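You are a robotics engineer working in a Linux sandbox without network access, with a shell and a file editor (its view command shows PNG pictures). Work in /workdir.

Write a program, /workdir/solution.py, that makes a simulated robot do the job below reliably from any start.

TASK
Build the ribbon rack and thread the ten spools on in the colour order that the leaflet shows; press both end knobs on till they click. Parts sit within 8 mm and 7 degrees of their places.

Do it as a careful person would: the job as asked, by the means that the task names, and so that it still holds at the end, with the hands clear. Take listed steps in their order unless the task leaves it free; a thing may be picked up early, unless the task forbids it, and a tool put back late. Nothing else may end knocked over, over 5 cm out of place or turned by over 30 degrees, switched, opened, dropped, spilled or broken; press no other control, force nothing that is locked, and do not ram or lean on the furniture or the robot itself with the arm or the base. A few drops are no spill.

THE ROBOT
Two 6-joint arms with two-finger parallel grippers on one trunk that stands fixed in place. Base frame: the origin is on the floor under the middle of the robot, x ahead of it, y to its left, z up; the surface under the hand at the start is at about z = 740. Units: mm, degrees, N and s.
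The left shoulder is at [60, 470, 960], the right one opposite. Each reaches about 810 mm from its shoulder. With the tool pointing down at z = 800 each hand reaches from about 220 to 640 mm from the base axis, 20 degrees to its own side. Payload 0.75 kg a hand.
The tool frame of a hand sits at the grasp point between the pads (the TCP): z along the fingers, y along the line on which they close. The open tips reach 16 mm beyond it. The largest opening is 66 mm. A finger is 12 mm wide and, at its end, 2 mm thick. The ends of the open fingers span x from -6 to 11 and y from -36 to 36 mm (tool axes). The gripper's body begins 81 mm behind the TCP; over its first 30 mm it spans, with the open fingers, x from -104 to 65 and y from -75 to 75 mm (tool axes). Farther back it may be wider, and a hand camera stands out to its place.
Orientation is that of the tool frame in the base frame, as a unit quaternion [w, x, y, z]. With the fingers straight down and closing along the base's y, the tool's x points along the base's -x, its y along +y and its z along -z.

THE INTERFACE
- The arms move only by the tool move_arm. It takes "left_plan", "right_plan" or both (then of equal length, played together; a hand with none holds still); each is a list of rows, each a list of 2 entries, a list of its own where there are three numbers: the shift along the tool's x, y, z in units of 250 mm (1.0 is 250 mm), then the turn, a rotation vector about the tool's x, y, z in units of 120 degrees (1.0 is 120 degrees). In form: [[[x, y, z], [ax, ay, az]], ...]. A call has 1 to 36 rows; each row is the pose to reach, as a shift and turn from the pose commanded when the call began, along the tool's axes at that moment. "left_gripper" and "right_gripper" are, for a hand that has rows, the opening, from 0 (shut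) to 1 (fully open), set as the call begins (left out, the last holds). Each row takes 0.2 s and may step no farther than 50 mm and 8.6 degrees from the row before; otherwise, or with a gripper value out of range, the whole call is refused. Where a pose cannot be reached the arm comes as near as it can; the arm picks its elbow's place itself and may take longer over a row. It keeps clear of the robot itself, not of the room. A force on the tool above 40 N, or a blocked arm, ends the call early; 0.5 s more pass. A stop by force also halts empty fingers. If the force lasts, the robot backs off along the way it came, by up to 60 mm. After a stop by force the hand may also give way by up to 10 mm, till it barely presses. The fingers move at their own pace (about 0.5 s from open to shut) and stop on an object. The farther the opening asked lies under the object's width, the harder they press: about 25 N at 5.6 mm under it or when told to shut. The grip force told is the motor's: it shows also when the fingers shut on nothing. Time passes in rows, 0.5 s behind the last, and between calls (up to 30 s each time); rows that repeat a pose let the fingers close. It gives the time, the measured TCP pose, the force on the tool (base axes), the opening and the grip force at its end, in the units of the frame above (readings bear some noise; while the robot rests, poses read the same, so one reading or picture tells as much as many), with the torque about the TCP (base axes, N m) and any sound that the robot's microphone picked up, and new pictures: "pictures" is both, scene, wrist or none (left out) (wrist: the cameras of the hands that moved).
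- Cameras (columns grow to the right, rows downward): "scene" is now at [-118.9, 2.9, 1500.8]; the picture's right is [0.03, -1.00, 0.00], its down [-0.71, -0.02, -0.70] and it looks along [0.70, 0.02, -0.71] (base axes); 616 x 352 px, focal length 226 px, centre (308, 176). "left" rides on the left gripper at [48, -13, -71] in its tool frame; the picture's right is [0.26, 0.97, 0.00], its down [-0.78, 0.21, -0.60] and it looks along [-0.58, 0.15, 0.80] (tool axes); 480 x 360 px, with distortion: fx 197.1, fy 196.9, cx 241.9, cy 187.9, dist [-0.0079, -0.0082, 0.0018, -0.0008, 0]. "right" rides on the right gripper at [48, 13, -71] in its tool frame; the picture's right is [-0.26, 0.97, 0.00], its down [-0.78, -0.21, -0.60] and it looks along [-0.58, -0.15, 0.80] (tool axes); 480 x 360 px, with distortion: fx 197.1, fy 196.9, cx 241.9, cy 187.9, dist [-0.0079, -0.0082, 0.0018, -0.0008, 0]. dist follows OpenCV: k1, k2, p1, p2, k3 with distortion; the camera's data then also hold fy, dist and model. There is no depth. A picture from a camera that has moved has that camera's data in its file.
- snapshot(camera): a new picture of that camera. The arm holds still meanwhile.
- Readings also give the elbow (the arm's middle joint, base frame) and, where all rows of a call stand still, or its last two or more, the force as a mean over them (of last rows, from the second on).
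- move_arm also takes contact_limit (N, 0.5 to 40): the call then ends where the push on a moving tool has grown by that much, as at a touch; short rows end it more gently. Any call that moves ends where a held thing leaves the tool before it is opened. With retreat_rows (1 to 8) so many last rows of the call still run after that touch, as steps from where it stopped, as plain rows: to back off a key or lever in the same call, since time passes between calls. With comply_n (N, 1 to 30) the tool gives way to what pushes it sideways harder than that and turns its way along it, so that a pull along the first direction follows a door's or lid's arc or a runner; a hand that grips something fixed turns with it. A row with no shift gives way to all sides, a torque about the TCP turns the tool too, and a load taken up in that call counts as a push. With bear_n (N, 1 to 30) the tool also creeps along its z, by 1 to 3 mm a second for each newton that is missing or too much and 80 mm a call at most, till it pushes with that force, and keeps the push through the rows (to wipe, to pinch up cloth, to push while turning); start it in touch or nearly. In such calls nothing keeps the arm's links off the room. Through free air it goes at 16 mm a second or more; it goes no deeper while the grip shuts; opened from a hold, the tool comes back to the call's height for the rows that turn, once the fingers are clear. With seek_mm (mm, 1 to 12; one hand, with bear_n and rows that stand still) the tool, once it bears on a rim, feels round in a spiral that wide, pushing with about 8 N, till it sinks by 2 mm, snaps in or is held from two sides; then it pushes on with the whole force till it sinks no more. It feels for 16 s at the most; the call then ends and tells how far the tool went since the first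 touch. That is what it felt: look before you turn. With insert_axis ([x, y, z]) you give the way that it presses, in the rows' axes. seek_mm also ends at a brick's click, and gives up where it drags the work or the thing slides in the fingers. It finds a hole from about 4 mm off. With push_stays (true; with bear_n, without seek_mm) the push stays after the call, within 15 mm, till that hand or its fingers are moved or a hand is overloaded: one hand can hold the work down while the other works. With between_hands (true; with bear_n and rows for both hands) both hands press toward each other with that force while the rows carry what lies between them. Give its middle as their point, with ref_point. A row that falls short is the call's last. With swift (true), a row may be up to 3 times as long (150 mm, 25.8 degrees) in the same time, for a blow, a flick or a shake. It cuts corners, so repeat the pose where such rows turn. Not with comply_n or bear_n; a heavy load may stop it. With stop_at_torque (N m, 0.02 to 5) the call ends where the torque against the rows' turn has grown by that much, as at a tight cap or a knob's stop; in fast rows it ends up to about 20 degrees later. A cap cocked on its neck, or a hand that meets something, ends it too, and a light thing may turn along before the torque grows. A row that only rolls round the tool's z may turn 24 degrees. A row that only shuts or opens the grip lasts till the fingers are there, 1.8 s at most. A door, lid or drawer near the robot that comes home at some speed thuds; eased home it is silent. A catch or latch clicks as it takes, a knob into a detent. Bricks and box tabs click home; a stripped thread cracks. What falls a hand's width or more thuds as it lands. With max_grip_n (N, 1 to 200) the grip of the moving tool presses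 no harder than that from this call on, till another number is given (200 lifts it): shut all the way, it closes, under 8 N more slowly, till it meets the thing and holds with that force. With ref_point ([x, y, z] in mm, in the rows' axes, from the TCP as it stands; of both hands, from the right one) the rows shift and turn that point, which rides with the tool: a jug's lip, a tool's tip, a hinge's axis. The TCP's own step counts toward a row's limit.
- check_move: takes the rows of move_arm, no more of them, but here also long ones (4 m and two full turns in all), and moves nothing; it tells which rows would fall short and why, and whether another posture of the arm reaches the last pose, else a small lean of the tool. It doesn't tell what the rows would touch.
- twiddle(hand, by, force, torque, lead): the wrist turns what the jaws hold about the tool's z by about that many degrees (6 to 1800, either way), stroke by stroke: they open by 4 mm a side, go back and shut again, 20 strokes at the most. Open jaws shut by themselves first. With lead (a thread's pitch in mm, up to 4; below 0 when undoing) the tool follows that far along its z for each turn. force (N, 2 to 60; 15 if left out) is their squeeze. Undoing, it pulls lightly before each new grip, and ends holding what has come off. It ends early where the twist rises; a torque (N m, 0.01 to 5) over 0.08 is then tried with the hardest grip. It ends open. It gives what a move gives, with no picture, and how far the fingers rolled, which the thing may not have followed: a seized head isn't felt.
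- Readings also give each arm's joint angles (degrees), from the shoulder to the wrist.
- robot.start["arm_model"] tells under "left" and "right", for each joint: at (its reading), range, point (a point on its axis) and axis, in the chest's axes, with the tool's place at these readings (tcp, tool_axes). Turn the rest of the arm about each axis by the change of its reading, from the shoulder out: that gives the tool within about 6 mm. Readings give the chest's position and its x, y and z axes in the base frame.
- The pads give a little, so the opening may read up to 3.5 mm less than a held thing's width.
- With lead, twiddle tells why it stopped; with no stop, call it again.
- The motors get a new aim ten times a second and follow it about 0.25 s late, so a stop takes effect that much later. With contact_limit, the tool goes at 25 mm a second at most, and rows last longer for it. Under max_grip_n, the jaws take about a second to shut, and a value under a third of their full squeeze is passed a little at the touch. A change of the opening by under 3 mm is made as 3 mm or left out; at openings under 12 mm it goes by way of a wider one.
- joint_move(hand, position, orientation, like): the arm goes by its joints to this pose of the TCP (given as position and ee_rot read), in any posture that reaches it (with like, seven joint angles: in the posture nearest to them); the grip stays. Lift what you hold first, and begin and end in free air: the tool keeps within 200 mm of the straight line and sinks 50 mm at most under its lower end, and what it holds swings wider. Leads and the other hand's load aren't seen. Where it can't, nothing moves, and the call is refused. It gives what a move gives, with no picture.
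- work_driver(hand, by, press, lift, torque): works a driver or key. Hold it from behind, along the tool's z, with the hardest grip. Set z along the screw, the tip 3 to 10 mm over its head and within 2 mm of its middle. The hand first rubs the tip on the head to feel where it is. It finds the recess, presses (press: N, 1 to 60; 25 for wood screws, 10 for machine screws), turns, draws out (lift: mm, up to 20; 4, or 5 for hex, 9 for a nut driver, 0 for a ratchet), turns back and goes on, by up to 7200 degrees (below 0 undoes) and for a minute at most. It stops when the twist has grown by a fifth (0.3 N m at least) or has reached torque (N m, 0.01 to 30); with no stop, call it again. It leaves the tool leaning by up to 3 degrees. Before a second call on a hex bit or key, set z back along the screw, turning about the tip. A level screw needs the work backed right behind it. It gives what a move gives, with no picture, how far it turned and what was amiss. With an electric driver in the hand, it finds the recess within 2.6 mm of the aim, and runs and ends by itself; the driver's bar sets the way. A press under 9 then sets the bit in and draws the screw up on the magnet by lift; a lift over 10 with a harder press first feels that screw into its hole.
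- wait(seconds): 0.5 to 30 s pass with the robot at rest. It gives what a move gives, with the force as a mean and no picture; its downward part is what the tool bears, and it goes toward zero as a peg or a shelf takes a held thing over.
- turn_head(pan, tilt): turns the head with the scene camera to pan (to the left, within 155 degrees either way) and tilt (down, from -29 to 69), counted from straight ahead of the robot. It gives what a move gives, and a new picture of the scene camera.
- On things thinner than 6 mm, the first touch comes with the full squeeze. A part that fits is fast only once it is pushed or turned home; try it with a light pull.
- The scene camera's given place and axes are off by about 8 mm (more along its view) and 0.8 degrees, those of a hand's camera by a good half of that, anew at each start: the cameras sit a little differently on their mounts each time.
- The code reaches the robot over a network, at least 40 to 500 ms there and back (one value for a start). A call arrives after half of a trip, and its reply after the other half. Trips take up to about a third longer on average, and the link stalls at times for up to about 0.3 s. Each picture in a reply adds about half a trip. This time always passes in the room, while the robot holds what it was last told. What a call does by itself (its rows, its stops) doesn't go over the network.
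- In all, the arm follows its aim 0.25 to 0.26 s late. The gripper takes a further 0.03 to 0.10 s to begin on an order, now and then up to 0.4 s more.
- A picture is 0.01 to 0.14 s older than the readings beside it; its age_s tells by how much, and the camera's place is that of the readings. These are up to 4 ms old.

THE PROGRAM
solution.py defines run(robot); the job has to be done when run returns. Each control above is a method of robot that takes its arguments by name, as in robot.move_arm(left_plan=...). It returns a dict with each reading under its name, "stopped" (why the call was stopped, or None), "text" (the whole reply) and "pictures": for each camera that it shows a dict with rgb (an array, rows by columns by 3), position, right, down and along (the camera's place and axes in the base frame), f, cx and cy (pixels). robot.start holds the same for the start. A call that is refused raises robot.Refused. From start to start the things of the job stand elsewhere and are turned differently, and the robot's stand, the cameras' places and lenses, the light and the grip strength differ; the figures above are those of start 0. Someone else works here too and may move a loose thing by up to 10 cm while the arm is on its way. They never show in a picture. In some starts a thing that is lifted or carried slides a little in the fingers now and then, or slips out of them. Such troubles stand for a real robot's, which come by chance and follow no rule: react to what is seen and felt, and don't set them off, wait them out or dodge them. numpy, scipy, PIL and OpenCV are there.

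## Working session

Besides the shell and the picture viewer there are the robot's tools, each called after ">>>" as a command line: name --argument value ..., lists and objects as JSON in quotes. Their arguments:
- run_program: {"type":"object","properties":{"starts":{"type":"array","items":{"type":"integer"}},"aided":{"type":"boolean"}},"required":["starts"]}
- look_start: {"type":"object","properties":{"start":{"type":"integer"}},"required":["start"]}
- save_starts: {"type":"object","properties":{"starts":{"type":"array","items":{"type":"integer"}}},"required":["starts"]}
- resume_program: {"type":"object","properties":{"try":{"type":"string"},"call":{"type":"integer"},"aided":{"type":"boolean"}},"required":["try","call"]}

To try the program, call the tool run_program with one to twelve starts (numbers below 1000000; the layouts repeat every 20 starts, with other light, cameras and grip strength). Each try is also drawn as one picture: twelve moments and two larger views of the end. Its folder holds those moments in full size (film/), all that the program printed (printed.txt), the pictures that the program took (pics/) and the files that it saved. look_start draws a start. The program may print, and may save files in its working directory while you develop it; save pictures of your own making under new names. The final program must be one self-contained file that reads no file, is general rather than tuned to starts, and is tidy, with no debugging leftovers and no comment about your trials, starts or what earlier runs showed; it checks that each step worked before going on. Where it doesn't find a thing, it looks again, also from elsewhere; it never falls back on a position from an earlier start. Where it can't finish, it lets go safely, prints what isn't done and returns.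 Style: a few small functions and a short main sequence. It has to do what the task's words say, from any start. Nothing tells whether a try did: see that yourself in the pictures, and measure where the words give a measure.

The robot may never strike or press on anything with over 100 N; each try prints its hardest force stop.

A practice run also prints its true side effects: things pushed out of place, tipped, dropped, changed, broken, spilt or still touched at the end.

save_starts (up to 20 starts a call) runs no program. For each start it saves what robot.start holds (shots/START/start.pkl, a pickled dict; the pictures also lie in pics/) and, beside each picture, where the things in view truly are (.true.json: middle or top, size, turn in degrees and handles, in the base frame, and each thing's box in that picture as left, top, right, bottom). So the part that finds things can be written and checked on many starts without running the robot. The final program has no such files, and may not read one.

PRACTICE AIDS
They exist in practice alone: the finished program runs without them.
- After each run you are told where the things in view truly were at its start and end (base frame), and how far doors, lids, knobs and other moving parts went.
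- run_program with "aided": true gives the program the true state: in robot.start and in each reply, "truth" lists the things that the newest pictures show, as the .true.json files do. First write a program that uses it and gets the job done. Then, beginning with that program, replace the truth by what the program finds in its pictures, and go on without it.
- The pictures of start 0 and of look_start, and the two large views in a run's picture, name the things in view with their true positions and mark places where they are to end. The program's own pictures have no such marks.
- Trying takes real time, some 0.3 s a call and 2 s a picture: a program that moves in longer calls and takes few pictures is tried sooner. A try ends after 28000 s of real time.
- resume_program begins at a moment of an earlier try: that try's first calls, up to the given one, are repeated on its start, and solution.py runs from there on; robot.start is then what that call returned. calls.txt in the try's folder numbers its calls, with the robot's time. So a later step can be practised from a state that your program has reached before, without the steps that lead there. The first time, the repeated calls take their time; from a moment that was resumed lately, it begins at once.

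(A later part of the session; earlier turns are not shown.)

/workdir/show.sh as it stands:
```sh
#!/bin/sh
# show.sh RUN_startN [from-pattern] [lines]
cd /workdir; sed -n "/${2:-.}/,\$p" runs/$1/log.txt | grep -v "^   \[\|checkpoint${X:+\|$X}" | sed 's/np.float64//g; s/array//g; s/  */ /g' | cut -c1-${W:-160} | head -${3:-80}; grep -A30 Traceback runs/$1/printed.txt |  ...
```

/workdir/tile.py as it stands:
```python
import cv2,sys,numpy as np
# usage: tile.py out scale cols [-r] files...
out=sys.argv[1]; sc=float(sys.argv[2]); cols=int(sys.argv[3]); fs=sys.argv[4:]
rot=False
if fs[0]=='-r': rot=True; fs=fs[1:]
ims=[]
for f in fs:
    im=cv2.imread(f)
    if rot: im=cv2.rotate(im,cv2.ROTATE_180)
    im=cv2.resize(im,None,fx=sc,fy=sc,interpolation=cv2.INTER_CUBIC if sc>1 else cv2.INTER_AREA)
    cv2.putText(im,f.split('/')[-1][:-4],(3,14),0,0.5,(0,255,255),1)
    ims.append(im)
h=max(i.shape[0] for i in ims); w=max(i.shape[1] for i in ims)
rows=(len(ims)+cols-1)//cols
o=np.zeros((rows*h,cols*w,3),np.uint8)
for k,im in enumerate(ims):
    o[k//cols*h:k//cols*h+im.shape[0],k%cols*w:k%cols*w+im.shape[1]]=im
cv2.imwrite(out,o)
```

```bash
cd /workdir; for s in 0 5; do grep 'together\|squeeze\|approach\|^#####.*knob' runs/035_start$s/log.txt | sed -n '/knob/,$p' | sed 's/np.float64//g; s/array//g; s/  */ /g' | cut -c1-150 | head -42; done
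```

```text
##### fit_knob rod knob time 861.0
 [398-401] approach ('left', (0.7), ([-0. , -0.74, -0.67]), ([-0.36, 4.25, -1.54]))
 [444-447] approach ('left', (0.7), ([-0.01, -0.74, -0.67]), ([-0.34, 4.54, -0.69]))
 [447-450] approach ('right', (1.1), ([ 0. , 0.79, -0.61]), ([ 0.92, 4.35, -0.26]))
 [451] together '' (([-0.3, 4.1, 1. ]), ([-1.36, 0.66, -1.25])) (([-6. , -8. , -0.5]), ([ 0.03, 1.31, -3.03]))
 [452] together '' (([-1.2, 6.4, -1.3]), ([-1.64, 1.02, -1.15])) (([ -9.2, -12.4, 1.6]), ([ 2.26, 2.75, -4.21]))
 [453] together '' (([-3.4, 9.1, -0.7]), ([-1.73, 1.29, -1.08])) (([10.3, -2.4, -2.6]), ([ 2.54, 5.95, -4.46]))
 [454] together '' (([-7.8, 13.7, 0.7]), ([-0.75, 0.74, -1.81])) (([12.6, -3.7, -5.4]), ([ 0.12, 4.89, -2.29]))
 [455] together '' (([-9.4, 15.7, 2.1]), ([ 1.54, -0.85, -3.25])) (([ -0.1, -13.4, -5.9]), ([-2.47, -0.83, 0.87]))
 [456] together '' (([3.1, 8.4, 0.5]), ([ 1.26, -1.86, -3.02])) (([ 7.4, -3.6, -4.3]), ([-2.63, 0.88, 0.53]))
 [457] together '' (([-0.6, 0. , 0.3]), ([ 0.64, 0.13, -0.09])) (([-5.2, -3.2, 2. ]), ([ 0.75, 0.02, -1.02]))
 [450-457] squeeze False
##### fit_knob rod knob time 1029.5
 [468-471] approach ('left', (0.8), ([-0.01, -0.74, -0.67]), ([0.49, 4.22, 0.06]))
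 [471-474] approach ('right', (1.1), ([ 0. , 0.79, -0.61]), ([-1.82, 4.93, -0.12]))
 [475] together '' (([ 0.1, 3.6, -1.1]), ([-0.08, -2.28, 0.36])) (([-5.9, -7.1, 0.7]), ([-0.86, 1.31, -2.4 ]))
 [476] together '' (([-7.4, 6.8, 1.6]), ([-0.95, -2.91, -0.82])) (([-3.5, -8.2, -0.6]), ([ 0.74, 3.14, -3.43]))
 [477] together '' (([-9.9, 9.7, 3.3]), ([-3.62, -0.54, -2.69])) (([11.4, -2.6, -3.9]), ([ 1.58, 4.77, -3.96]))
 [478] together '' (([ 2.8, 10.8, 3.1]), ([-5.65, 2.99, -4.77])) (([ 9.2, -5.4, -4.2]), ([ 0.45, 4.06, -2.74]))
 [479] together '' (([ 3.8, 13. , 2. ]), ([-4.43, 2.59, -3.92])) (([ 7.8, -7.3, -5.8]), ([-0.78, 1.85, -1.36]))
 [480] together 'snap' (([ 5. , 15.2, 1.2]), ([-2.62, 1.18, -2.51])) (([ -5.1, -20. , -2.9]), ([-0.24, -1.47, -0.41]))
 [481] together '' (([1.4, 8.8, 1.6]), ([-2.54, 0.31, -2.17])) (([ -4.4, -12. , -1.4]), ([ 0.23, -0.86, -1.28]))
 [482] together '' (([-0.3, -0.4, -3.3]), ([ 1.11, -3.56, 3.4 ])) (([0.8, 0.3, 0.5]), ([ 1.91, -1.18, -0.74]))
 [474-482] squeeze True
##### fit_knob rod knob time 1080.5
 [490-493] approach ('left', (0.8), ([-0. , -0.74, -0.67]), ([-0.01, 3.43, 0.47]))
##### fit_knob rod knob time 1136.5
 [535-538] approach ('left', (0.8), ([-0.01, -0.74, -0.67]), ([ 1.14, 4.96, -1.71]))
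 [538-541] approach ('right', (1.2), ([ 0.01, 0.79, -0.61]), ([-0.2 , 4.64, -0.17]))
 [542] together '' (([1.8, 3.4, 0.2]), ([-2.74, -3.26, -2.21])) (([-4.7, -7.6, 1. ]), ([-1.18, -0.6 , -1.96]))
 [543] together '' (([ 8.9, 5.1, -4.4]), ([-5.29, -2.16, -0.39])) (([ -5.1, -10.9, -0.2]), ([ 0.28, -0.27, -2.61]))
 [544] together '' (([ 2.7, 9.6, -5.3]), ([-6.75, -0.55, 0.66])) (([ -0.9, -11.3, 1.7]), ([ 3.09, 1.52, -3.78]))
 [545] together 'snap' (([ 0. , 13.7, -5.1]), ([-7.17, 1.9 , 0.59])) (([ -1.2, -13.3, 3.3]), ([ 6.68, 4.33, -5.75]))
 [546] together '' (([-0.8, 7.2, -3.7]), ([-5.86, 1.35, 0.11])) (([ 2. , -6.5, 1.7]), ([ 5.99, 4.93, -5.96]))
 [547] together '' (([-2. , 1.1, 2.2]), ([ 0.74, 0.03, -2.33])) (([ 5. , 3.4, -0.4]), ([ 2.33, 1.61, -0.96]))
 [541-547] squeeze True
##### fit_knob rod knob time 818.5
 [449-454] approach ('left', (0.7), ([-0.01, -0.74, -0.68]), ([-0.57, 3.73, -2.07]))
 [485-489] approach ('left', (0.8), ([-0.01, -0.74, -0.67]), ([-0.18, 4.28, 0.55]))
 [489-492] approach ('right', (4.6), ([ 0.41, 0.79, -0.46]), ([-0.32, 3.15, -1.22]))
 [493] together '' (([-0.3, 2.6, -0.2]), ([-0.89, 0.78, -1.6 ])) (([ -8.9, -10. , 5.7]), ([-3.73, 1. , -1.68]))
 [494] together '' (([ 0. , 6.2, -0.2]), ([ 0.87, -0.75, -0.61])) (([ -9.1, -13.8, 6.9]), ([-10.26, 1.8 , -3.43]))
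 [495] together '' (([-8.4, 8.4, 0.8]), ([ 1.29, -1.69, -0.32])) (([ -9.5, -16.6, 8.2]), ([-16.09, 0.48, -4.83]))
 [496] together '' (([-9.3, 11.1, 1.5]), ([-0.91, -0.7 , -1.78])) (([ 6.1, -6.4, 0. ]), ([-20.53, -0.79, -5.62]))
 [497] together '' (([-1.4, 11.6, 2.4]), ([-2.43, 0.44, -3.3 ])) (([ 5.6, -9. , 0.7]), ([-18.43, -0.59, -5.23]))
 [498] together 'snap' (([-1.2, 15.4, 2.9]), ([-3. , 0.97, -3.71])) (([ 3.9, -13.1, -0.8]), ([-12.63, 3.03, -4.09]))
 [499] together '' (([3. , 9.6, 2. ]), ([-1.65, -0.78, -2.51])) (([ -3.7, -12.6, 4.6]), ([-10.7 , 3.38, -3.4 ]))
 [500] together '' (([ 8.4, -1.4, -2.4]), ([-0. , -1.28, 2.16])) (([-3.9, -2.9, -1.5]), ([10.37, -1.12, 2.66]))
 [492-500] squeeze True
##### fit_knob rod knob time 947.1
 [533-536] approach ('left', (0.7), ([-0.01, -0.74, -0.67]), ([-0.01, 3.78, -1.22]))
 [536-539] approach ('right', (1.1), ([ 0.13, 0.78, -0.61]), ([0.75, 3.49, 0.33]))
 [540] together '' (([-1.5, 2.8, -1.8]), ([-2.61, -0.43, -0.38])) (([-10.2, -11.9, 1.5]), ([-4.58, -0.48, -2.56]))
 [541] together '' (([ 6.1, 6.6, -4.7]), ([-4.52, -0.01, 0.99])) (([ -8.1, -14.2, 5.6]), ([-9.67, -3.04, -6.01]))
 [542] together '' (([-0.8, 8.3, -3.4]), ([-6.14, 1.95, 2.36])) (([ -8.3, -18.2, 4.5]), ([-10.64, -6.22, -7. ]))
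 [543] together '' (([ 0.2, 10.6, -4. ]), ([-6.49, 3.02, 2.59])) (([ 5.6, -5.7, 1.1]), ([-12.49, -11.32, -7.78]))
 [544] together '' (([ 4.3, 15.3, -3.6]), ([-5.63, 2.98, 2.08])) (([ 9.7, -4.9, -1.9]), ([-8.5 , -6.43, -4. ]))
 [545] together '' (([ 0.1, 7.9, -3.7]), ([-4.25, 2.54, 1.65])) (([ 2.8, 3.2, -0.2]), ([-24.34, 18.58, 6.74]))
 [546] together '' (([3.8, 0. , 0.7]), ([ 0.99, -2.3 , -0.78])) (([-7.3, -7.5, 0.3]), ([3.35, 2.59, 2.69]))
 [539-546] squeeze False
##### fit_knob rod knob time 1056.8
 [557-560] approach ('left', (0.8), ([-0.01, -0.74, -0.67]), ([-0.52, 3.77, -0.94]))
 [560-563] approach ('right', (1.1), ([ 0.12, 0.78, -0.61]), ([ 0.44, 3.85, -0.37]))
 [564] together '' (([ 0.3, 4.1, -0.6]), ([-2.58, -0.35, -0.78])) (([ -9.2, -12.7, 3.3]), ([ 0.75, -0.17, -2.14]))
 [565] together '' (([ 1.4, 6.7, -3.3]), ([-3.94, 0.18, 0.25])) (([ -4.1, -10.8, 1.4]), ([ 4.02, 2.16, -4.09]))
 [566] together '' (([-1.1, 9.8, -3.8]), ([-4.29, 1.64, 0.61])) (([ 1.5, -6.7, 1.1]), ([ 8.26, 7.15, -6.6 ]))
 [567] together '' (([-1.7, 4.6, -1.8]), ([-3.98, 1.23, 0.22])) (([ 5. , -1.7, 2.8]), ([ 8.23, 7.86, -6.9 ]))
 [568] together '' (([-4.4, 0.3, 0.7]), ([ 0.06, -0.16, -0.44])) (([ 0.1, -0.4, 0.3]), ([ 1.42, 1.2 , -0.97]))
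 [563-568] squeeze False
##### fit_knob rod knob time 1099.4
 [578-581] approach ('left', (0.8), ([-0. , -0.74, -0.67]), ([-0.73, 3.71, -0.17]))
 [581-584] approach ('right', (1.1), ([ 0.12, 0.78, -0.61]), ([-1. , 4.8 , -0.65]))
 [585] together '' (([ 4.1, 4.1, -0.7]), ([-1.5 , -1.46, -1.5 ])) (([-10.2, -12.6, 2.3]), ([ 1.49, 0.95, -3.06]))
 [586] together '' (([ 4.5, 7.1, -2.6]), ([-2.52, -1.17, -0.59])) (([-3.1, -8.2, 1.5]), ([ 5.13, 4.21, -5.22]))
 [587] together '' (([ 3.4, 8.2, -3.5]), ([-3.69, 0.25, 0.55])) (([ 4.1, -4.8, 1.1]), ([13.07, 9.63, -8.09]))
 [588] together '' (([ 2.3, 5.5, -1.9]), ([-3.19, 0.45, 0.39])) (([ -5.8, -11.7, 5.2]), ([12.94, 9.17, -8.04]))
 [589] together '' (([-5.2, -0.5, 0.5]), ([0.07, 1.38, 0.22])) (([-0.6, -0.1, 1.7]), ([ 6.66, 3.77, -2.57]))
 [584-589] squeeze False
```

```bash
cd /workdir; cat runs/035_*/log.txt | grep -o "heard[^|]*" | sort | uniq -c | sort -rn | head; X='advance\|approach' W=150 ./show.sh 035_start17 '## fit_tie' 400 | sed -n '/== pick/,$p' | grep -v 'camera' | head -40
```

```text
     10 heard: snap
      1 heard: thud 
== pick tie bar
 choose 0.7s left tool z [-0.17 0.01 -0.98] x [-0.98 -0.01 0.17] at [ 2.78 0. 20.76]
 [390-390] confirm ('tie bar', True, ([-26.22, 191.6 , 16.14, 0.74, 0.05, 0.6 ]))
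 [390-396] grasp ('left', 7.0)
 held [-0.9 -0.4 22.5] [-0.52 57.3 0.63] base [-0.2 -0.2 0.1] upr [0.1 1.7]
== hand over tie bar
 held [-0.8 -0.4 22.6] [-0.52 57.3 0.63] base [-0.2 0.1 0.1] upr [0.1 1.5]
 held [-0.8 -0.3 22.4] [-0.46 57.3 0.57] base [-0.1 0.1 0. ] upr [0.1 1.6]
 held [-0.9 -0.3 22.4] [-0.46 57.3 0.52] base [-0.1 0.1 0. ] upr [0.1 1.6]
 [399-403] grasp ('right', 7.0)
 held [-10.3 8.3 16.7] [ -3.21 -56.67 -8.02] base [-0.1 0.1 0. ] upr [0.1 1.6]
 [397-407] hand_over right
== hand over tie bar
 held [-10.3 8.3 16.6] [ -3.21 -56.67 -8.02] base [-0.1 0.1 0. ] upr [0.1 1.6]
 held [-10.3 8.3 16.5] [ -3.21 -56.67 -7.96] base [-0.1 0.1 0. ] upr [0.1 1.6]
 held [-10.3 8.3 16.5] [ -3.21 -56.67 -7.96] base [-0.1 0.1 0. ] upr [0.1 1.6]
 [409-414] grasp ('left', 8.1)
 held [-1.4 -0.4 20.6] [ 0.17 -57.3 -0.4 ] base [-0.1 0.2 0. ] upr [0.1 1.6]
 [407-418] hand_over left
!! [418] FAILURE in fit_tie: no hand reaches there @ ['fit_tie', 'thread', 'insert', 'bring', 'best']
== recover False
##### fit_tie time 792.4
== push home rod
== hand over tie bar
 held [-1.1 -0.4 20.6] [ 0.17 -57.3 -0.4 ] base [-0.1 0.1 0.3] upr [0.1 1.4]
 held [-1.1 -0.4 20.6] [ 0.17 -57.3 -0.34] base [0. 0.2 0.2] upr [0.1 1.6]
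 held [-1.2 -0.4 20.9] [ 0.17 -57.3 -0.46] base [-0. 0.4 0.1] upr [0.1 1.6]
 [422-428] grasp ('right', 7.0)
 held [-26.8 0.2 7. ] [ -0.34 -57.3 -0.11] base [-0. 0.4 0.1] upr [0.1 1.7]
 [420-432] hand_over right
 held [-26.8 0.2 7. ] [ -0.34 -57.3 -0.11] base [-0.1 0.1 0.1] upr [0.1 1.5]
 [434-434] confirm ('rod', True, ([42.85, 21.47, 69.57, 1.18, -0.01, 0.54]))
 [420-434] push_home 0.5
== push home rod
 held [-26.8 0.2 7. ] [ -0.34 -57.3 -0.11] base [-0.2 0. 0. ] upr [0.1 1.5]
 [435-435] confirm ('rod', True, ([-42.78, 21.55, 69.68, 0.79, 0.01, -0.54]))
 [434-435] push_home 0.5
== hand over tie bar
 held [-26.7 0.2 6.9] [ -0.34 -57.3 -0.11] base [-0.2 0. 0. ] upr [0.1 1.5]
 held [-26.7 0.3 6.6] [ -0.34 -57.3 -0.17] base [-0.1 0. 0. ] upr [0.1 1.5]
```

```bash
cd /workdir; X='advance\|approach' W=170 ./show.sh 035_start15 '## fit_tie' 400 | sed -n '/== pick/,$p' | head -64
```

```text
== pick tie bar
 choose 0.5s left tool z [ 0. -0. -1.] x [-0.98 -0.2 -0. ] at [30. 14. 0.]
[384] left camera 0.1s kit:89/0.96/0.86 tie:149/0.96/0.92
 [384-384] confirm ('tie bar', True, ([ -26.92, 235.11, 3.93, 12.46, -121.2 , -121.06]))
[385] left camera 0.1s kit:77/0.90/0.90 tie:156/0.94/0.88
 [384-388] grasp ('left', 30.7)
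[389] left camera 0.1s kit:24/0.62/0.89 tie:136/0.98/0.75
 held [-31.2 0.5 13.2] [ 0.92 0.11 -57.3 ] base [-0.4 -0.3 -0. ] upr [-0.1 1.1]
== hand over tie bar
[391] left camera 0.1s kit:546/0.87/0.57 tie:132/0.85/0.69
 held [-31.3 0.5 13.2] [ 1.09 0.4 -57.3 ] base [-0.4 -0.3 -0. ] upr [-0.1 1.1]
[392] right camera 0.4s kit:864/0.84/0.76 tie:73/0.79/0.81
 held [-31.3 0.5 13. ] [ 0.8 0.52 -57.3 ] base [-0.4 -0.1 0.1] upr [-0.1 0.7]
[393] right camera 0.4s kit:836/0.85/0.81 tie:99/0.77/0.81
 held [-31.3 0.5 12.9] [ 0.63 0.69 -57.3 ] base [-0.3 -0. 0.1] upr [-0.1 0.7]
 [392-396] grasp ('right', 7.0)
[400] right camera 1.7s kit:866/0.84/0.79 tie:50/0.50/0.81
 held [-0.2 -0.1 12.7] [ 0.8 56.96 6.42] base [-0.3 0. 0.1] upr [-0.1 0.7]
 [389-400] hand_over right
== hand over tie bar
[401] right camera 1.0s kit:336/0.81/0.83 tie:53/0.58/0.73 green:24/0.71/0.19!
 held [-0.3 0. 11.8] [ 0.8 56.96 6.42] base [-0.3 0. 0.1] upr [-0.1 0.8]
[402] left camera 0.4s kit:25/1.00/0.76 tie:40/0.60/0.73
 held [-0.3 0.1 12. ] [ 0.86 56.96 6.36] base [-0.3 0. 0.1] upr [-0.1 0.8]
[403] left camera 0.4s kit:0/0.00/-1.00? tie:45/0.56/0.68
 held [-0.3 0.1 12.3] [ 0.92 56.96 6.3 ] base [-0.3 0.1 0.1] upr [-0.1 0.8]
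 [402-407] grasp ('left', 9.6)
!! [409] FAILURE in hand_over: no free way @ ['hand_over', 'park', 'travel']
== recover False
 [411] move_arm {} stopped in row 6 (left hand): the force on the tool passed its limit at 40 N (the readings are from after the stop) (hand on the other arm); the comman
 [412] move_arm {} stopped in row 4 (left hand): the held thing left the tool; the commanded pose is now the measured one :: stops so far: 1, the hardest at 40 N | stoppe
 [413] move_arm {} None :: heard: thud | stops so far: 1, the hardest at 40 N
##### fit_tie time 789.2
== push home rod
== hand over tie bar
 [414] move_arm {} None :: stops so far: 1, the hardest at 40 N
 [415] move_arm {'pictures': 'wrist'} None :: stops so far: 1, the hardest at 40 N
[415] left camera 0.5s kit:0/0.00/-1.00? tie:33/0.24/0.51! rod:0/0.00/-1.00?
 held [ 0.9 1.4 20.6] [-0. 57.3 0.11] base [-0.3 0.1 0.1] upr [-0.1 0.8]
 [416] move_arm {'right_gripper': 1.0, 'pictures': 'wrist'} None :: stops so far: 1, the hardest at 40 N
[416] right camera 1.1s kit:1068/0.90/0.76 tie:45/0.60/0.14! rod:3/0.00/-1.00?
 held [ 0.1 -1.7 19.5] [ 7.74 56.78 1.43] base [ 0. 1.4 -0. ] upr [-0.1 0.8]
 [417] move_arm {'right_gripper': 0.3575757575757576, 'pictures': 'wrist'} None :: stops so far: 1, the hardest at 40 N
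[417] right camera 1.3s kit:473/0.88/0.78 tie:44/0.09/0.16! rod:0/0.00/-1.00?
 held [ 0.1 -1.7 19.5] [ 7.74 56.78 1.43] base [-0.1 1.4 0. ] upr [-0.1 0.8]
 [418] move_arm {} None :: stops so far: 1, the hardest at 40 N
 [419] move_arm {} None :: stops so far: 1, the hardest at 40 N
 [420] move_arm {} None :: stops so far: 1, the hardest at 40 N
 [421] move_arm {} None :: stops so far: 1, the hardest at 40 N
 [422] move_arm {} None :: stops so far: 1, the hardest at 40 N
 [423] move_arm {} None :: stops so far: 1, the hardest at 40 N
 [424] move_arm {} None :: stops so far: 1, the hardest at 40 N
 [425] move_arm {'right_gripper': 0.0} None :: stops so far: 1, the hardest at 40 N
 [426] move_arm {'right_gripper': 0.3575757575757576} None :: stops so far: 1, the hardest at 40 N
!! [426] FAILURE in grasp: the fingers missed the tie bar @ ['grasp']
== recover True
 [427] move_arm {} None :: stops so far: 1, the hardest at 40 N
 [428] move_arm {} None :: stops so far: 1, the hardest at 40 N
== put down tie bar
 [429] move_arm {} None :: stops so far: 1, the hardest at 40 N
 [430] move_arm {} None :: stops so far: 1, the hardest at 40 N
 [431] move_arm {'left_gripper': 0.32727272727272727} None :: stops so far: 1, the hardest at 40 N
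 [432] move_arm {'pictures': 'wrist'} None :: stops so far: 1, the hardest at 40 N
 [433] move_arm {} None :: stops so far: 1, the hardest at 40 N
```

```bash
cd /workdir; f() { sed -n "/\[$2\]/,/\[$3\]/p" runs/$1/log.txt | sed 's/np.float64//g; s/array//g; s/  */ /g' | grep -v 'held\|camera' | cut -c1-260; }; f 035_start17 399 406; echo; f 035_start15 392 413;  python tile.py view/a.png 0.5 2 runs/035_start17/ov/{399,400}.jpg runs/035_start15/ov/{393,403}.jpg 2>/dev/null || python tile.py view/a.png 0.5 2 runs/035_start17/ov/399.jpg runs/035_start17/ov/400.jpg runs/035_start15/ov/393.jpg runs/035_start15/ov/403.jpg
```

```text
 [399] r n31 miss [ 0.7 -0.6 0.2] q [ 34. 37. 91. 91. 54. -130.] F [-7. -5.1 2.4] open 65.9
 [400] r n4 miss [-0. 1. 0.9] q [ 39. 43. 83. 93. 51. -129.] F [-7. -6.4 2.4] open 24.0
 [401] r n2 miss [ 0.8 0.2 -0.3] q [ 40. 46. 79. 93. 50. -127.] F [-7.4 -7.1 2.7] open 24.0
 [402] r n1 miss [ 0.1 -0.7 -0.4] q [ 41. 46. 79. 93. 50. -127.] F [-7.6 -7. 3.5] open 24.0
 [399-403] grasp ('right', 7.0)
 [405] l n5 miss [-0.9 -0.1 -0.1] q [-25. 17. 109. -77. 49. 115.] F [ 7.9 -4.7 -3.3] open 22.1
 [406] l n25 miss [-1.9 0.1 -2.7] q [ 0. -15. 106. -0. 85. 0.] F [ 0.6 -0.2 -3.3] open 22.1

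 [392] r n21 miss [-1. -1.4 -0.1] q [43. 27. 76. 50. 58. 22.] F [-8.8 -8.7 -1.6] open 65.9
 [393] r n4 miss [-1.7 0.2 -1. ] q [47. 33. 73. 51. 54. 23.] F [-8.2 -8.4 -1.6] open 24.1
 [394] r n2 miss [-0.5 -0.5 -0.1] q [48. 35. 72. 51. 53. 22.] F [-7.7 -9.1 -0.4] open 24.1
 [395] r n1 miss [ 0.8 -0.6 0.5] q [48. 35. 71. 51. 53. 22.] F [ -8.7 -10.6 -0.2] open 24.1
 [392-396] grasp ('right', 7.0)
 [398] l n5 miss [-1.3 1.7 -1.4] q [-30. 11. 96. -44. 59. 136.] F [ 4. -2.9 -2.3] open 45.9
 [399] l n25 miss [-0.5 -1.1 0.9] q [ 0. -15. 105. -0. 85. 0.] F [ 7.4 -0.4 2.6] open 45.9
 [389-400] hand_over right
== hand over tie bar
 [401] r n17 miss [ 0.2 -0.5 -1.7] q [ 31. 29. 107. 113. 57. 97.] F [ 7.2 5.4 -0.3] open 6.7
 [402] l n27 miss [ 0.2 0.2 -1.9] q [-28. 46. 77. -98. 76. 67.] F [-9.5 4.8 3.2] open 65.9
 [403] l n4 miss [-0.4 -0.2 -2.1] q [ -33. 50. 70. -100. 72. 64.] F [-9.3 6.7 1.5] open 23.7
 [404] l n2 miss [-1.1 -0.7 -1.6] q [ -35. 51. 68. -100. 70. 63.] F [-10.2 7. 2.6] open 23.7
 [405] l n1 miss [-0. -0.6 -0.7] q [ -35. 51. 68. -100. 70. 63.] F [-0.3 -0.8 -3.6] open 23.7
 [406] l n1 miss [-0.5 -0.1 -0. ] q [ -35. 51. 67. -101. 70. 63.] F [-9.6 7.2 2.5] open 23.7
 [402-407] grasp ('left', 9.6)
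 [409] r n5 miss [-32.6 34.8 -7.2] q [ 27. 23. 117. 106. 62. 97.] F [ 6.8 28.8 -10. ] open 21.8
!! [409] FAILURE in hand_over: no free way @ ['hand_over', 'park', 'travel']
== recover False
 [411] move_arm {} stopped in row 6 (left hand): the force on the tool passed its limit at 40 N (the readings are from after the stop) (hand on the other arm); the commanded pose is now the measured one :: stops so far: 1, the hardest at 40 N | stopped in row 
 [411] l n7 miss [-31.8 -51.4 2.4] q [ -41. 48. 72. -103. 71. 67.] F [-6.5 9. 2.4] open 9.6
 [413] move_arm {} None :: heard: thud | stops so far: 1, the hardest at 40 N
```

View /workdir/view/a.png

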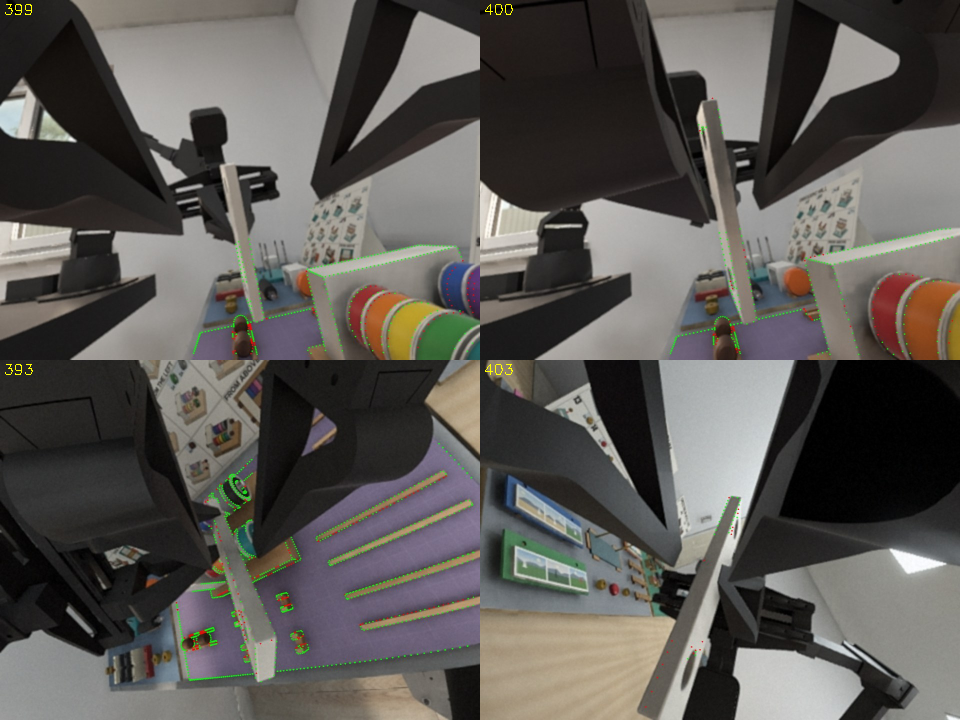

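```bash
cd /workdir; cat runs/035_*/log.txt | awk '/^== (pick|hand over)/{p=$(NF)} / grasp \(/{gsub(/[()]/,"",$NF); print p, $NF}' | sort | uniq -c | awk '{a[$2]=a[$2]" "$3"x"$1} END{for(k in a) print k, a[k]}'; for s in 5 9 17 19; do grep '^#####\|== feel\|\] feel\|== witness' runs/035_start$s/log.txt | grep -B1 -A1 '== feel' | grep -v '^--\|== feel' | cut -c1-70 | paste - - ; done;  sed -n "/\[497\]/,/\[507\]/p" runs/035_start0/log.txt | sed 's/np.float64//g; s/array//g; s/  */ /g' | cut -c1-170; X='advance\|approach' W=150 ./show.sh 035_start9 '## fit_tie' 400 | sed -n '/== pick/,$p' | grep -v 'camera' | head -18
```

```text
rod  10.2x1 10.3x1 10.6x1 10.7x2 10.8x1 10.9x1 8.6x1 8.8x2 8.9x1 9.7x1
upright  41.8x3 41.9x3
spool  44.2x1 45.0x1 45.1x2 45.2x6 45.3x8 45.4x15 45.5x15 45.6x5 45.8x1 46.7x2 46.8x2 46.9x1 48.2x1
knob  20.0x2 20.1x2 20.2x1 22.4x6 22.5x2 22.9x1 23.0x1
bar  30.7x1 7.0x12 7.2x2 7.3x7 8.1x1 8.2x1 9.6x1
##### fit_rod rod -43 time 191.0	  [105-117] feel [-3.17 -0.02  1.29]
  [119-122] feel [-0.83 -0.   -1.12]	
##### fit_rod rod 43 time 130.0	  [55-56] feel [ 0.   -0.    0.94]
##### fit_rod rod -43 time 244.3	  [116-130] feel None
== witness	  [141-144] feel [-0.83  0.01 -1.12]
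##### fit_knob rod knob time 1620.8	  [714-715] feel [ 0.   -0.05  1.22]
##### fit_rod rod -43 time 201.9	  [107-108] feel [0.   0.   0.94]
##### fit_tie time 723.4	  [423-424] feel [ 0.   -0.03  1.22]
 [497] l n3 miss [-0.7 -0.1 -0.9] q [-14. 28. 111. -69. 52. -51.] F [ 7. -2.7 -4.9] open 0.0
 [498] l n4 miss [ 0.6 -0.3 -0.6] q [ -9. 23. 112. -63. 57. -53.] F [ 7.1 -1.8 -5. ] open 0.0
[499] left camera 0.2s kit:624/0.81/0.86 rod:40/0.90/0.63
 [488-499] push_home 1.2
== pick knob
 choose 1.9s left tool z [-0. -0. -1.] x [ 0. 1. -0.] at [-0. -3. 8.]
 [500] l n22 miss [ 0.5 -0.9 1.2] q [-27. 7. 128. -2. 47. 66.] F [ 6.8 -2.7 -4.1] open 65.7
[500] left camera 0.4s kit:1120/0.86/0.87 knob:45/0.78/0.81 green:15/0.53/0.20!
 [500-500] confirm ('knob', True, ([-150.34, 172.91, 11.73, -0.16, -0. , 0.35]))
 [501] l n4 miss [ 1.3 -2. 2. ] q [-27. 14. 130. -2. 37. 67.] F [ 0.3 -1.4 3.4] open 39.5
[501] left camera 0.2s kit:838/0.85/0.86 knob:55/0.62/0.79
 [502] l n3 miss [ 0.6 -2.1 1.1] q [-27. 18. 130. -3. 33. 67.] F [ 1. -1.7 3.1] open 39.5
 [503] l n1 miss [ 0.8 -0.9 1.1] q [-27. 18. 130. -3. 33. 67.] F [ 0.2 -1.7 3.4] open 39.5
 [504] l n2 miss [-0.5 0.3 -0.4] q [-27. 19. 131. -2. 33. 67.] F [-0.1 -0.2 3.2] open 39.5
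!! [506] FAILURE in grasp: the fingers missed the knob @ ['grasp']
== recover False
 [508] l n7 miss [-3.7 2.3 -2.4] q [-27. 7. 129. -1. 46. 66.] F [-0.3 0.2 -5.4] open 39.9
## checkpoint step509 call 509
##### fit_knob rod knob time 1136.5
== push home rod
 [510] l n22 miss [-0.9 0.6 -1.5] q [ -9. 23. 112. -63. 58. -53.] F [-7.2 0. 1.8] open 65.7
[510] left camera 0.2s kit:610/0.82/0.86 rod:40/0.90/0.68
 [510-510] confirm ('rod', True, ([-43.08, 21.84, 69.72, 1.41, -0. , 0.07]))
 [509-510] push_home 0.8
== pick knob
 choose 1.8s left tool z [-0. -0.06 -1. ] x [ 0.01 1. -0.06] at [-0. -3. 8.]
 [511] l n22 miss [-0.4 -0.3 -0.8] q [-24. 6. 130. -6. 45. 73.] F [ 5.6 -2.5 -3.6] open 65.7
[511] left camera 0.4s kit:1131/0.88/0.87 knob:50/0.74/0.80
 [511-511] confirm ('knob', True, ([-149.91, 172.8 , 12.97, -3.26, -0.02, -0.38]))
 [512] l n4 miss [-0.6 -0.4 0.1] q [-25. 14. 131. -7. 36. 74.] F [1.6 0.1 3.8] open 39.9
[512] left camera 0.3s kit:926/0.87/0.86 knob:49/0.67/0.77
 [513] l n2 miss [-0.1 -0.6 0.6] q [-25. 17. 132. -8. 32. 74.] F [0.9 0.4 2.6] open 39.9
 [514] l n1 miss [-1.6 0.4 -0.4] q [-25. 18. 132. -8. 31. 75.] F [-4.5 2.8 2.6] open 39.9
 [515] l n1 miss [ 0.3 -0.6 -0.3] q [-25. 18. 131. -8. 31. 74.] F [-3.7 2.7 3.1] open 39.9
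 [511-516] grasp ('left', 22.4)
 [517] l n5 miss [-1.9 1.4 -1.7] q [-25. 10. 131. -6. 40. 73.] F [-0.3 0.2 -5.5] open 22.4
[517] left camera 0.5s kit:742/0.87/0.88 knob:42/0.76/0.56
 held [4.1 0.2 8.2] [57.24 -0.46 -2.01] base [-0.2 0. 0.1] upr [-0.1 1.1]
 [518] l n30 miss [-2. -2.5 1.8] q [-61. 55. 52. 29. 64. 22.] F [-2.7 4.1 2.1] open 22.4
[518] left camera 0.5s kit:209/0.98/0.85 knob:41/0.71/0.56
 held [3.9 0.2 8.6] [57.24 -0.4 -2.23] base [-0.1 0.1 0.2] upr [-0.1 1. ]
 [519] l n3 miss [-2.2 0.1 -1.6] q [-60. 53. 55. 29. 62. 22.] F [ 9.3 -15.5 -4.2] open 22.4
 advance to 13: at 12.9 [-2.3 -1.6] tilt [0.2 0.3 0.2] F [ 9.3 -15.5 -4.2] 
[519] left camera 0.6s kit:239/0.93/0.87 knob:41/0.71/0.53
 held [3.7 0.2 8.8] [57.24 -0.34 -2.35] base [-0.1 0.1 0.2] upr [-0.1 1. ]
 [520] l n2 miss [-0.6 0.7 -1.2] q [-60. 52. 58. 29. 61. 21.] F [ 7.8 -15.2 -3.7] open 22.4
 advance to 8: at 7.3 [-0.7 -1.2] tilt [ 0. -0. 0.2] F [ 7.8 -15.2 -3.7] 
[520] left camera 0.6s kit:232/0.94/0.86 knob:41/0.68/0.45
 held [3.6 0.2 9. ] [57.24 -0.34 -2.35] base [-0.1 0. 0.1] upr [-0.1 1. ]
 [521] l n1 miss [ 0.1 0.2 -0.6] q [-60. 51. 59. 29. 60. 21.] F [ 7.6 -14.2 -3.2] open 22.4
 advance to 5: at 4.8 [-0. -0.7] tilt [-0.1 0.1 0.3] F [ 7.6 -14.2 -3.2] 
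 [522] l n1 miss [ 0.5 -0.3 -0.5] q [-60. 51. 60. 29. 60. 21.] F [ 7.4 -14.4 -4.5] open 22.4
 advance to 2: at 2.0 [ 0.4 -0.5] tilt [-0. 0.2 0.2] F [ 7.4 -14.4 -4.5] 
 [523] l n1 miss [-0.6 0.3 -0.4] q [-59. 50. 62. 30. 59. 21.] F [ 8.3 -15. -3.2] open 22.4
 advance to -2: at -2.0 [-0.6 -0.3] tilt [0.1 0.2 0. ] F [ 8.3 -15. -3.2] 
 [524] l n1 miss [-0.6 1. -0.4] q [-59. 49. 63. 30. 58. 20.] F [ 8. -14. -3.9] open 22.4
 advance to -5: at -6.1 [-0.7 -0.5] tilt [-0.2 0.3 0.1] F [ 8. -14. -3.9] 
 [525] l n1 miss [0.3 0.5 0.1] q [-59. 48. 64. 30. 57. 20.] F [ 7.7 -13.9 -3.1] open 22.4
 advance to -8: at -8.9 [ 0.2 -0. ] tilt [-0.3 0.2 0.2] F [ 7.7 -13.9 -3.1] 
[526] left camera 2.4s kit:213/0.93/0.86 knob:14/0.79/-1.00?
 held [3.4 0.3 9.2] [57.24 -0.34 -2.35] base [-0.4 -0.1 0.1] upr [-0.1 0.8]
 [527] l n2 miss [-0.7 -0.6 -0.6] q [-59. 47. 67. 31. 56. 19.] F [ 7. -13.8 -4.7] open 22.4
 [526-527] feed 6: left 0.6
 [528] l n4 miss [ 2.6 -0.4 8.6] q [-59. 47. 68. 31. 55. 19.] F [-6.1 8.1 12.4] open 22.4
 [529] l n2 miss [0.2 0.3 0.9] q [-59. 47. 67. 30. 56. 19.] F [-0.1 -0.7 -6.5] open 22.4
 [527-529] borne True
 [532] l n5 miss [0.1 1.4 0.4] q [-62. 38. 71. 29. 61. 19.] F [ 6.3 -10.9 -2.9] open 37.6
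[532] left camera 0.3s kit:441/0.84/0.86 knob:24/1.00/0.70
 [532-532] confirm ('knob', True, ([ 0.63, -165.87, -1.18, 0.54, -0. , 0.38]))
 [534] l n31 miss [ 0. 0.6 -1.2] q [ -8. 24. 112. -64. 59. -51.] F [ 0.6 -0.9 2.4] open 65.7
[534] left camera 0.2s kit:614/0.80/0.84 rod:40/0.47/0.58
 [534-534] confirm ('rod', True, ([-42.82, 22.95, 69.62, 0.8 , 0.01, -0.64]))
 [535] r n25 miss [ 0.4 -0.4 0.6] q [34. 34. 98. 78. 41. 68.] F [-7.6 -5.5 2.9] open 65.7
[535] right camera 0.3s kit:722/0.88/0.86 knob:36/0.97/0.64
 [535-535] confirm ('knob', True, ([ 0.29, -165.87, -0.8 , 0.52, 0. , 0.14]))
 [537] l n4 miss [-0.1 1.4 -0.6] q [-13. 29. 111. -68. 54. -50.] F [-6.6 2.4 3.7] open 0.0
 [538] l n4 miss [ 1.2 1. -1.5] q [-14. 29. 110. -69. 53. -50.] F [-6.3 1.5 2.7] open 0.0
 [535-538] approach ('left', (0.8), ([-0.01, -0.74, -0.67]), ([ 1.14, 4.96, -1.71]))
 [540] r n4 miss [-0.4 0.5 0.8] q [38. 41. 92. 80. 38. 68.] F [-6.5 -7.1 2.9] open 0.0
 [541] r n3 miss [ 0.2 -0.6 -0.2] q [39. 42. 90. 80. 38. 69.] F [-6.2 -6.8 3.3] open 0.0
 [538-541] approach ('right', (1.2), ([ 0.01, 0.79, -0.61]), ([-0.2 , 4.64, -0.17]))
 [542] together '' (([1.8, 3.4, 0.2]), ([-2.74, -3.26, -2.21])) (([-4.7, -7.6, 1. ]), ([-1.18, -0.6 , -1.96]))
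 [543] together '' (([ 8.9, 5.1, -4.4]), ([-5.29, -2.16, -0.39])) (([ -5.1, -10.9, -0.2]), ([ 0.28, -0.27, -2.61]))
 [544] together '' (([ 2.7, 9.6, -5.3]), ([-6.75, -0.55, 0.66])) (([ -0.9, -11.3, 1.7]), ([ 3.09, 1.52, -3.78]))
 [545] move_arm {} None :: heard: snap
 [545] together 'snap' (([ 0. , 13.7, -5.1]), ([-7.17, 1.9 , 0.59])) (([ -1.2, -13.3, 3.3]), ([ 6.68, 4.33, -5.75]))
 [546] together '' (([-0.8, 7.2, -3.7]), ([-5.86, 1.35, 0.11])) (([ 2. , -6.5, 1.7]), ([ 5.99, 4.93, -5.96]))
 [547] together '' (([-2. , 1.1, 2.2]), ([ 0.74, 0.03, -2.33])) (([ 5. , 3.4, -0.4]), ([ 2.33, 1.61, -0.96]))
 [541-547] squeeze True
 [548] r n3 miss [-0.3 -0. -0.4] q [38. 41. 92. 81. 38. 68.] F [ 8.8 7.1 -5.4] open 0.0
 [549] r n4 miss [ 0.4 -0.4 -0.8] q [34. 34. 98. 77. 41. 68.] F [ 7.4 4.9 -5.7] open 0.0
[550] right camera 2.4s kit:728/0.84/0.85 knob:36/0.44/0.64
 [551] l n3 miss [1.6 0.4 0.9] q [-13. 28. 112. -70. 53. -49.] F [ 6.7 -2.1 -5.2] open 0.0
 [552] l n3 miss [0.9 0.7 1.3] q [ -8. 23. 113. -64. 58. -51.] F [ 7.7 -2.2 -5. ] open 0.0
[553] left camera 0.2s kit:634/0.83/0.87 knob:0/0.00/-1.00?
== recover True
 [556] l n18 miss [-3. -0.3 -1.6] q [ -0. -15. 106. 0. 85. -0.] F [ 1.2 -1.4 -4.8] open 66.1
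 [557] r n24 miss [-0.2 0.9 0.1] q [ 0. -15. 105. 0. 85. 0.] F [5.8 1.9 3.4] open 66.1
END 557 1265.5
== pick tie bar
 choose 0.6s left tool z [ 0. 0. -1.] x [-1. 0. -0.] at [12. -0. 21.]
 [437-437] confirm ('tie bar', True, ([ 4.83, 175.79, 15.97, 0.09, -0.27, 179.92]))
 [437-444] grasp ('left', 7.3)
 held [-12.9 -0.3 19.7] [ -0.23 -57.3 -1.43] base [-0.3 -1. 0.1] upr [0.1 1.2]
== hand over tie bar
 held [-13.1 -0.2 19.7] [ -0.34 -57.3 -1.2 ] base [-0.3 -1. 0.1] upr [0.1 1. ]
 held [-13.2 -0.2 19.8] [ -0.34 -57.3 -1.2 ] base [-0.3 -1. 0.1] upr [0.1 1. ]
 held [-13.2 -0.2 19.9] [ -0.29 -57.3 -1.09] base [-0.3 -1. 0.1] upr [0.1 1. ]
 [448-452] grasp ('right', 7.3)
 held [-5.3 8.3 19. ] [ 2.01 57.24 -2.29] base [-0.3 -1. 0.1] upr [0.1 1. ]
 [445-457] hand_over right
== hand over tie bar
 held [-5.3 8.3 19. ] [ 2.01 57.24 -2.29] base [-0.4 -0.9 0.1] upr [0.1 1. ]
 held [-5.3 8.3 19. ] [ 2.01 57.24 -2.29] base [-0.4 -0.9 0.1] upr [0.1 1. ]
 held [-5.3 8.3 19. ] [ 2.01 57.24 -2.29] base [-0.4 -0.9 0.1] upr [0.1 1. ]
 [459-467] grasp ('left', 7.3)
 held [-1.5 0.1 23.4] [ 0.06 57.3 0. ] base [-0.3 -0.9 0.1] upr [0.1 1. ]
```

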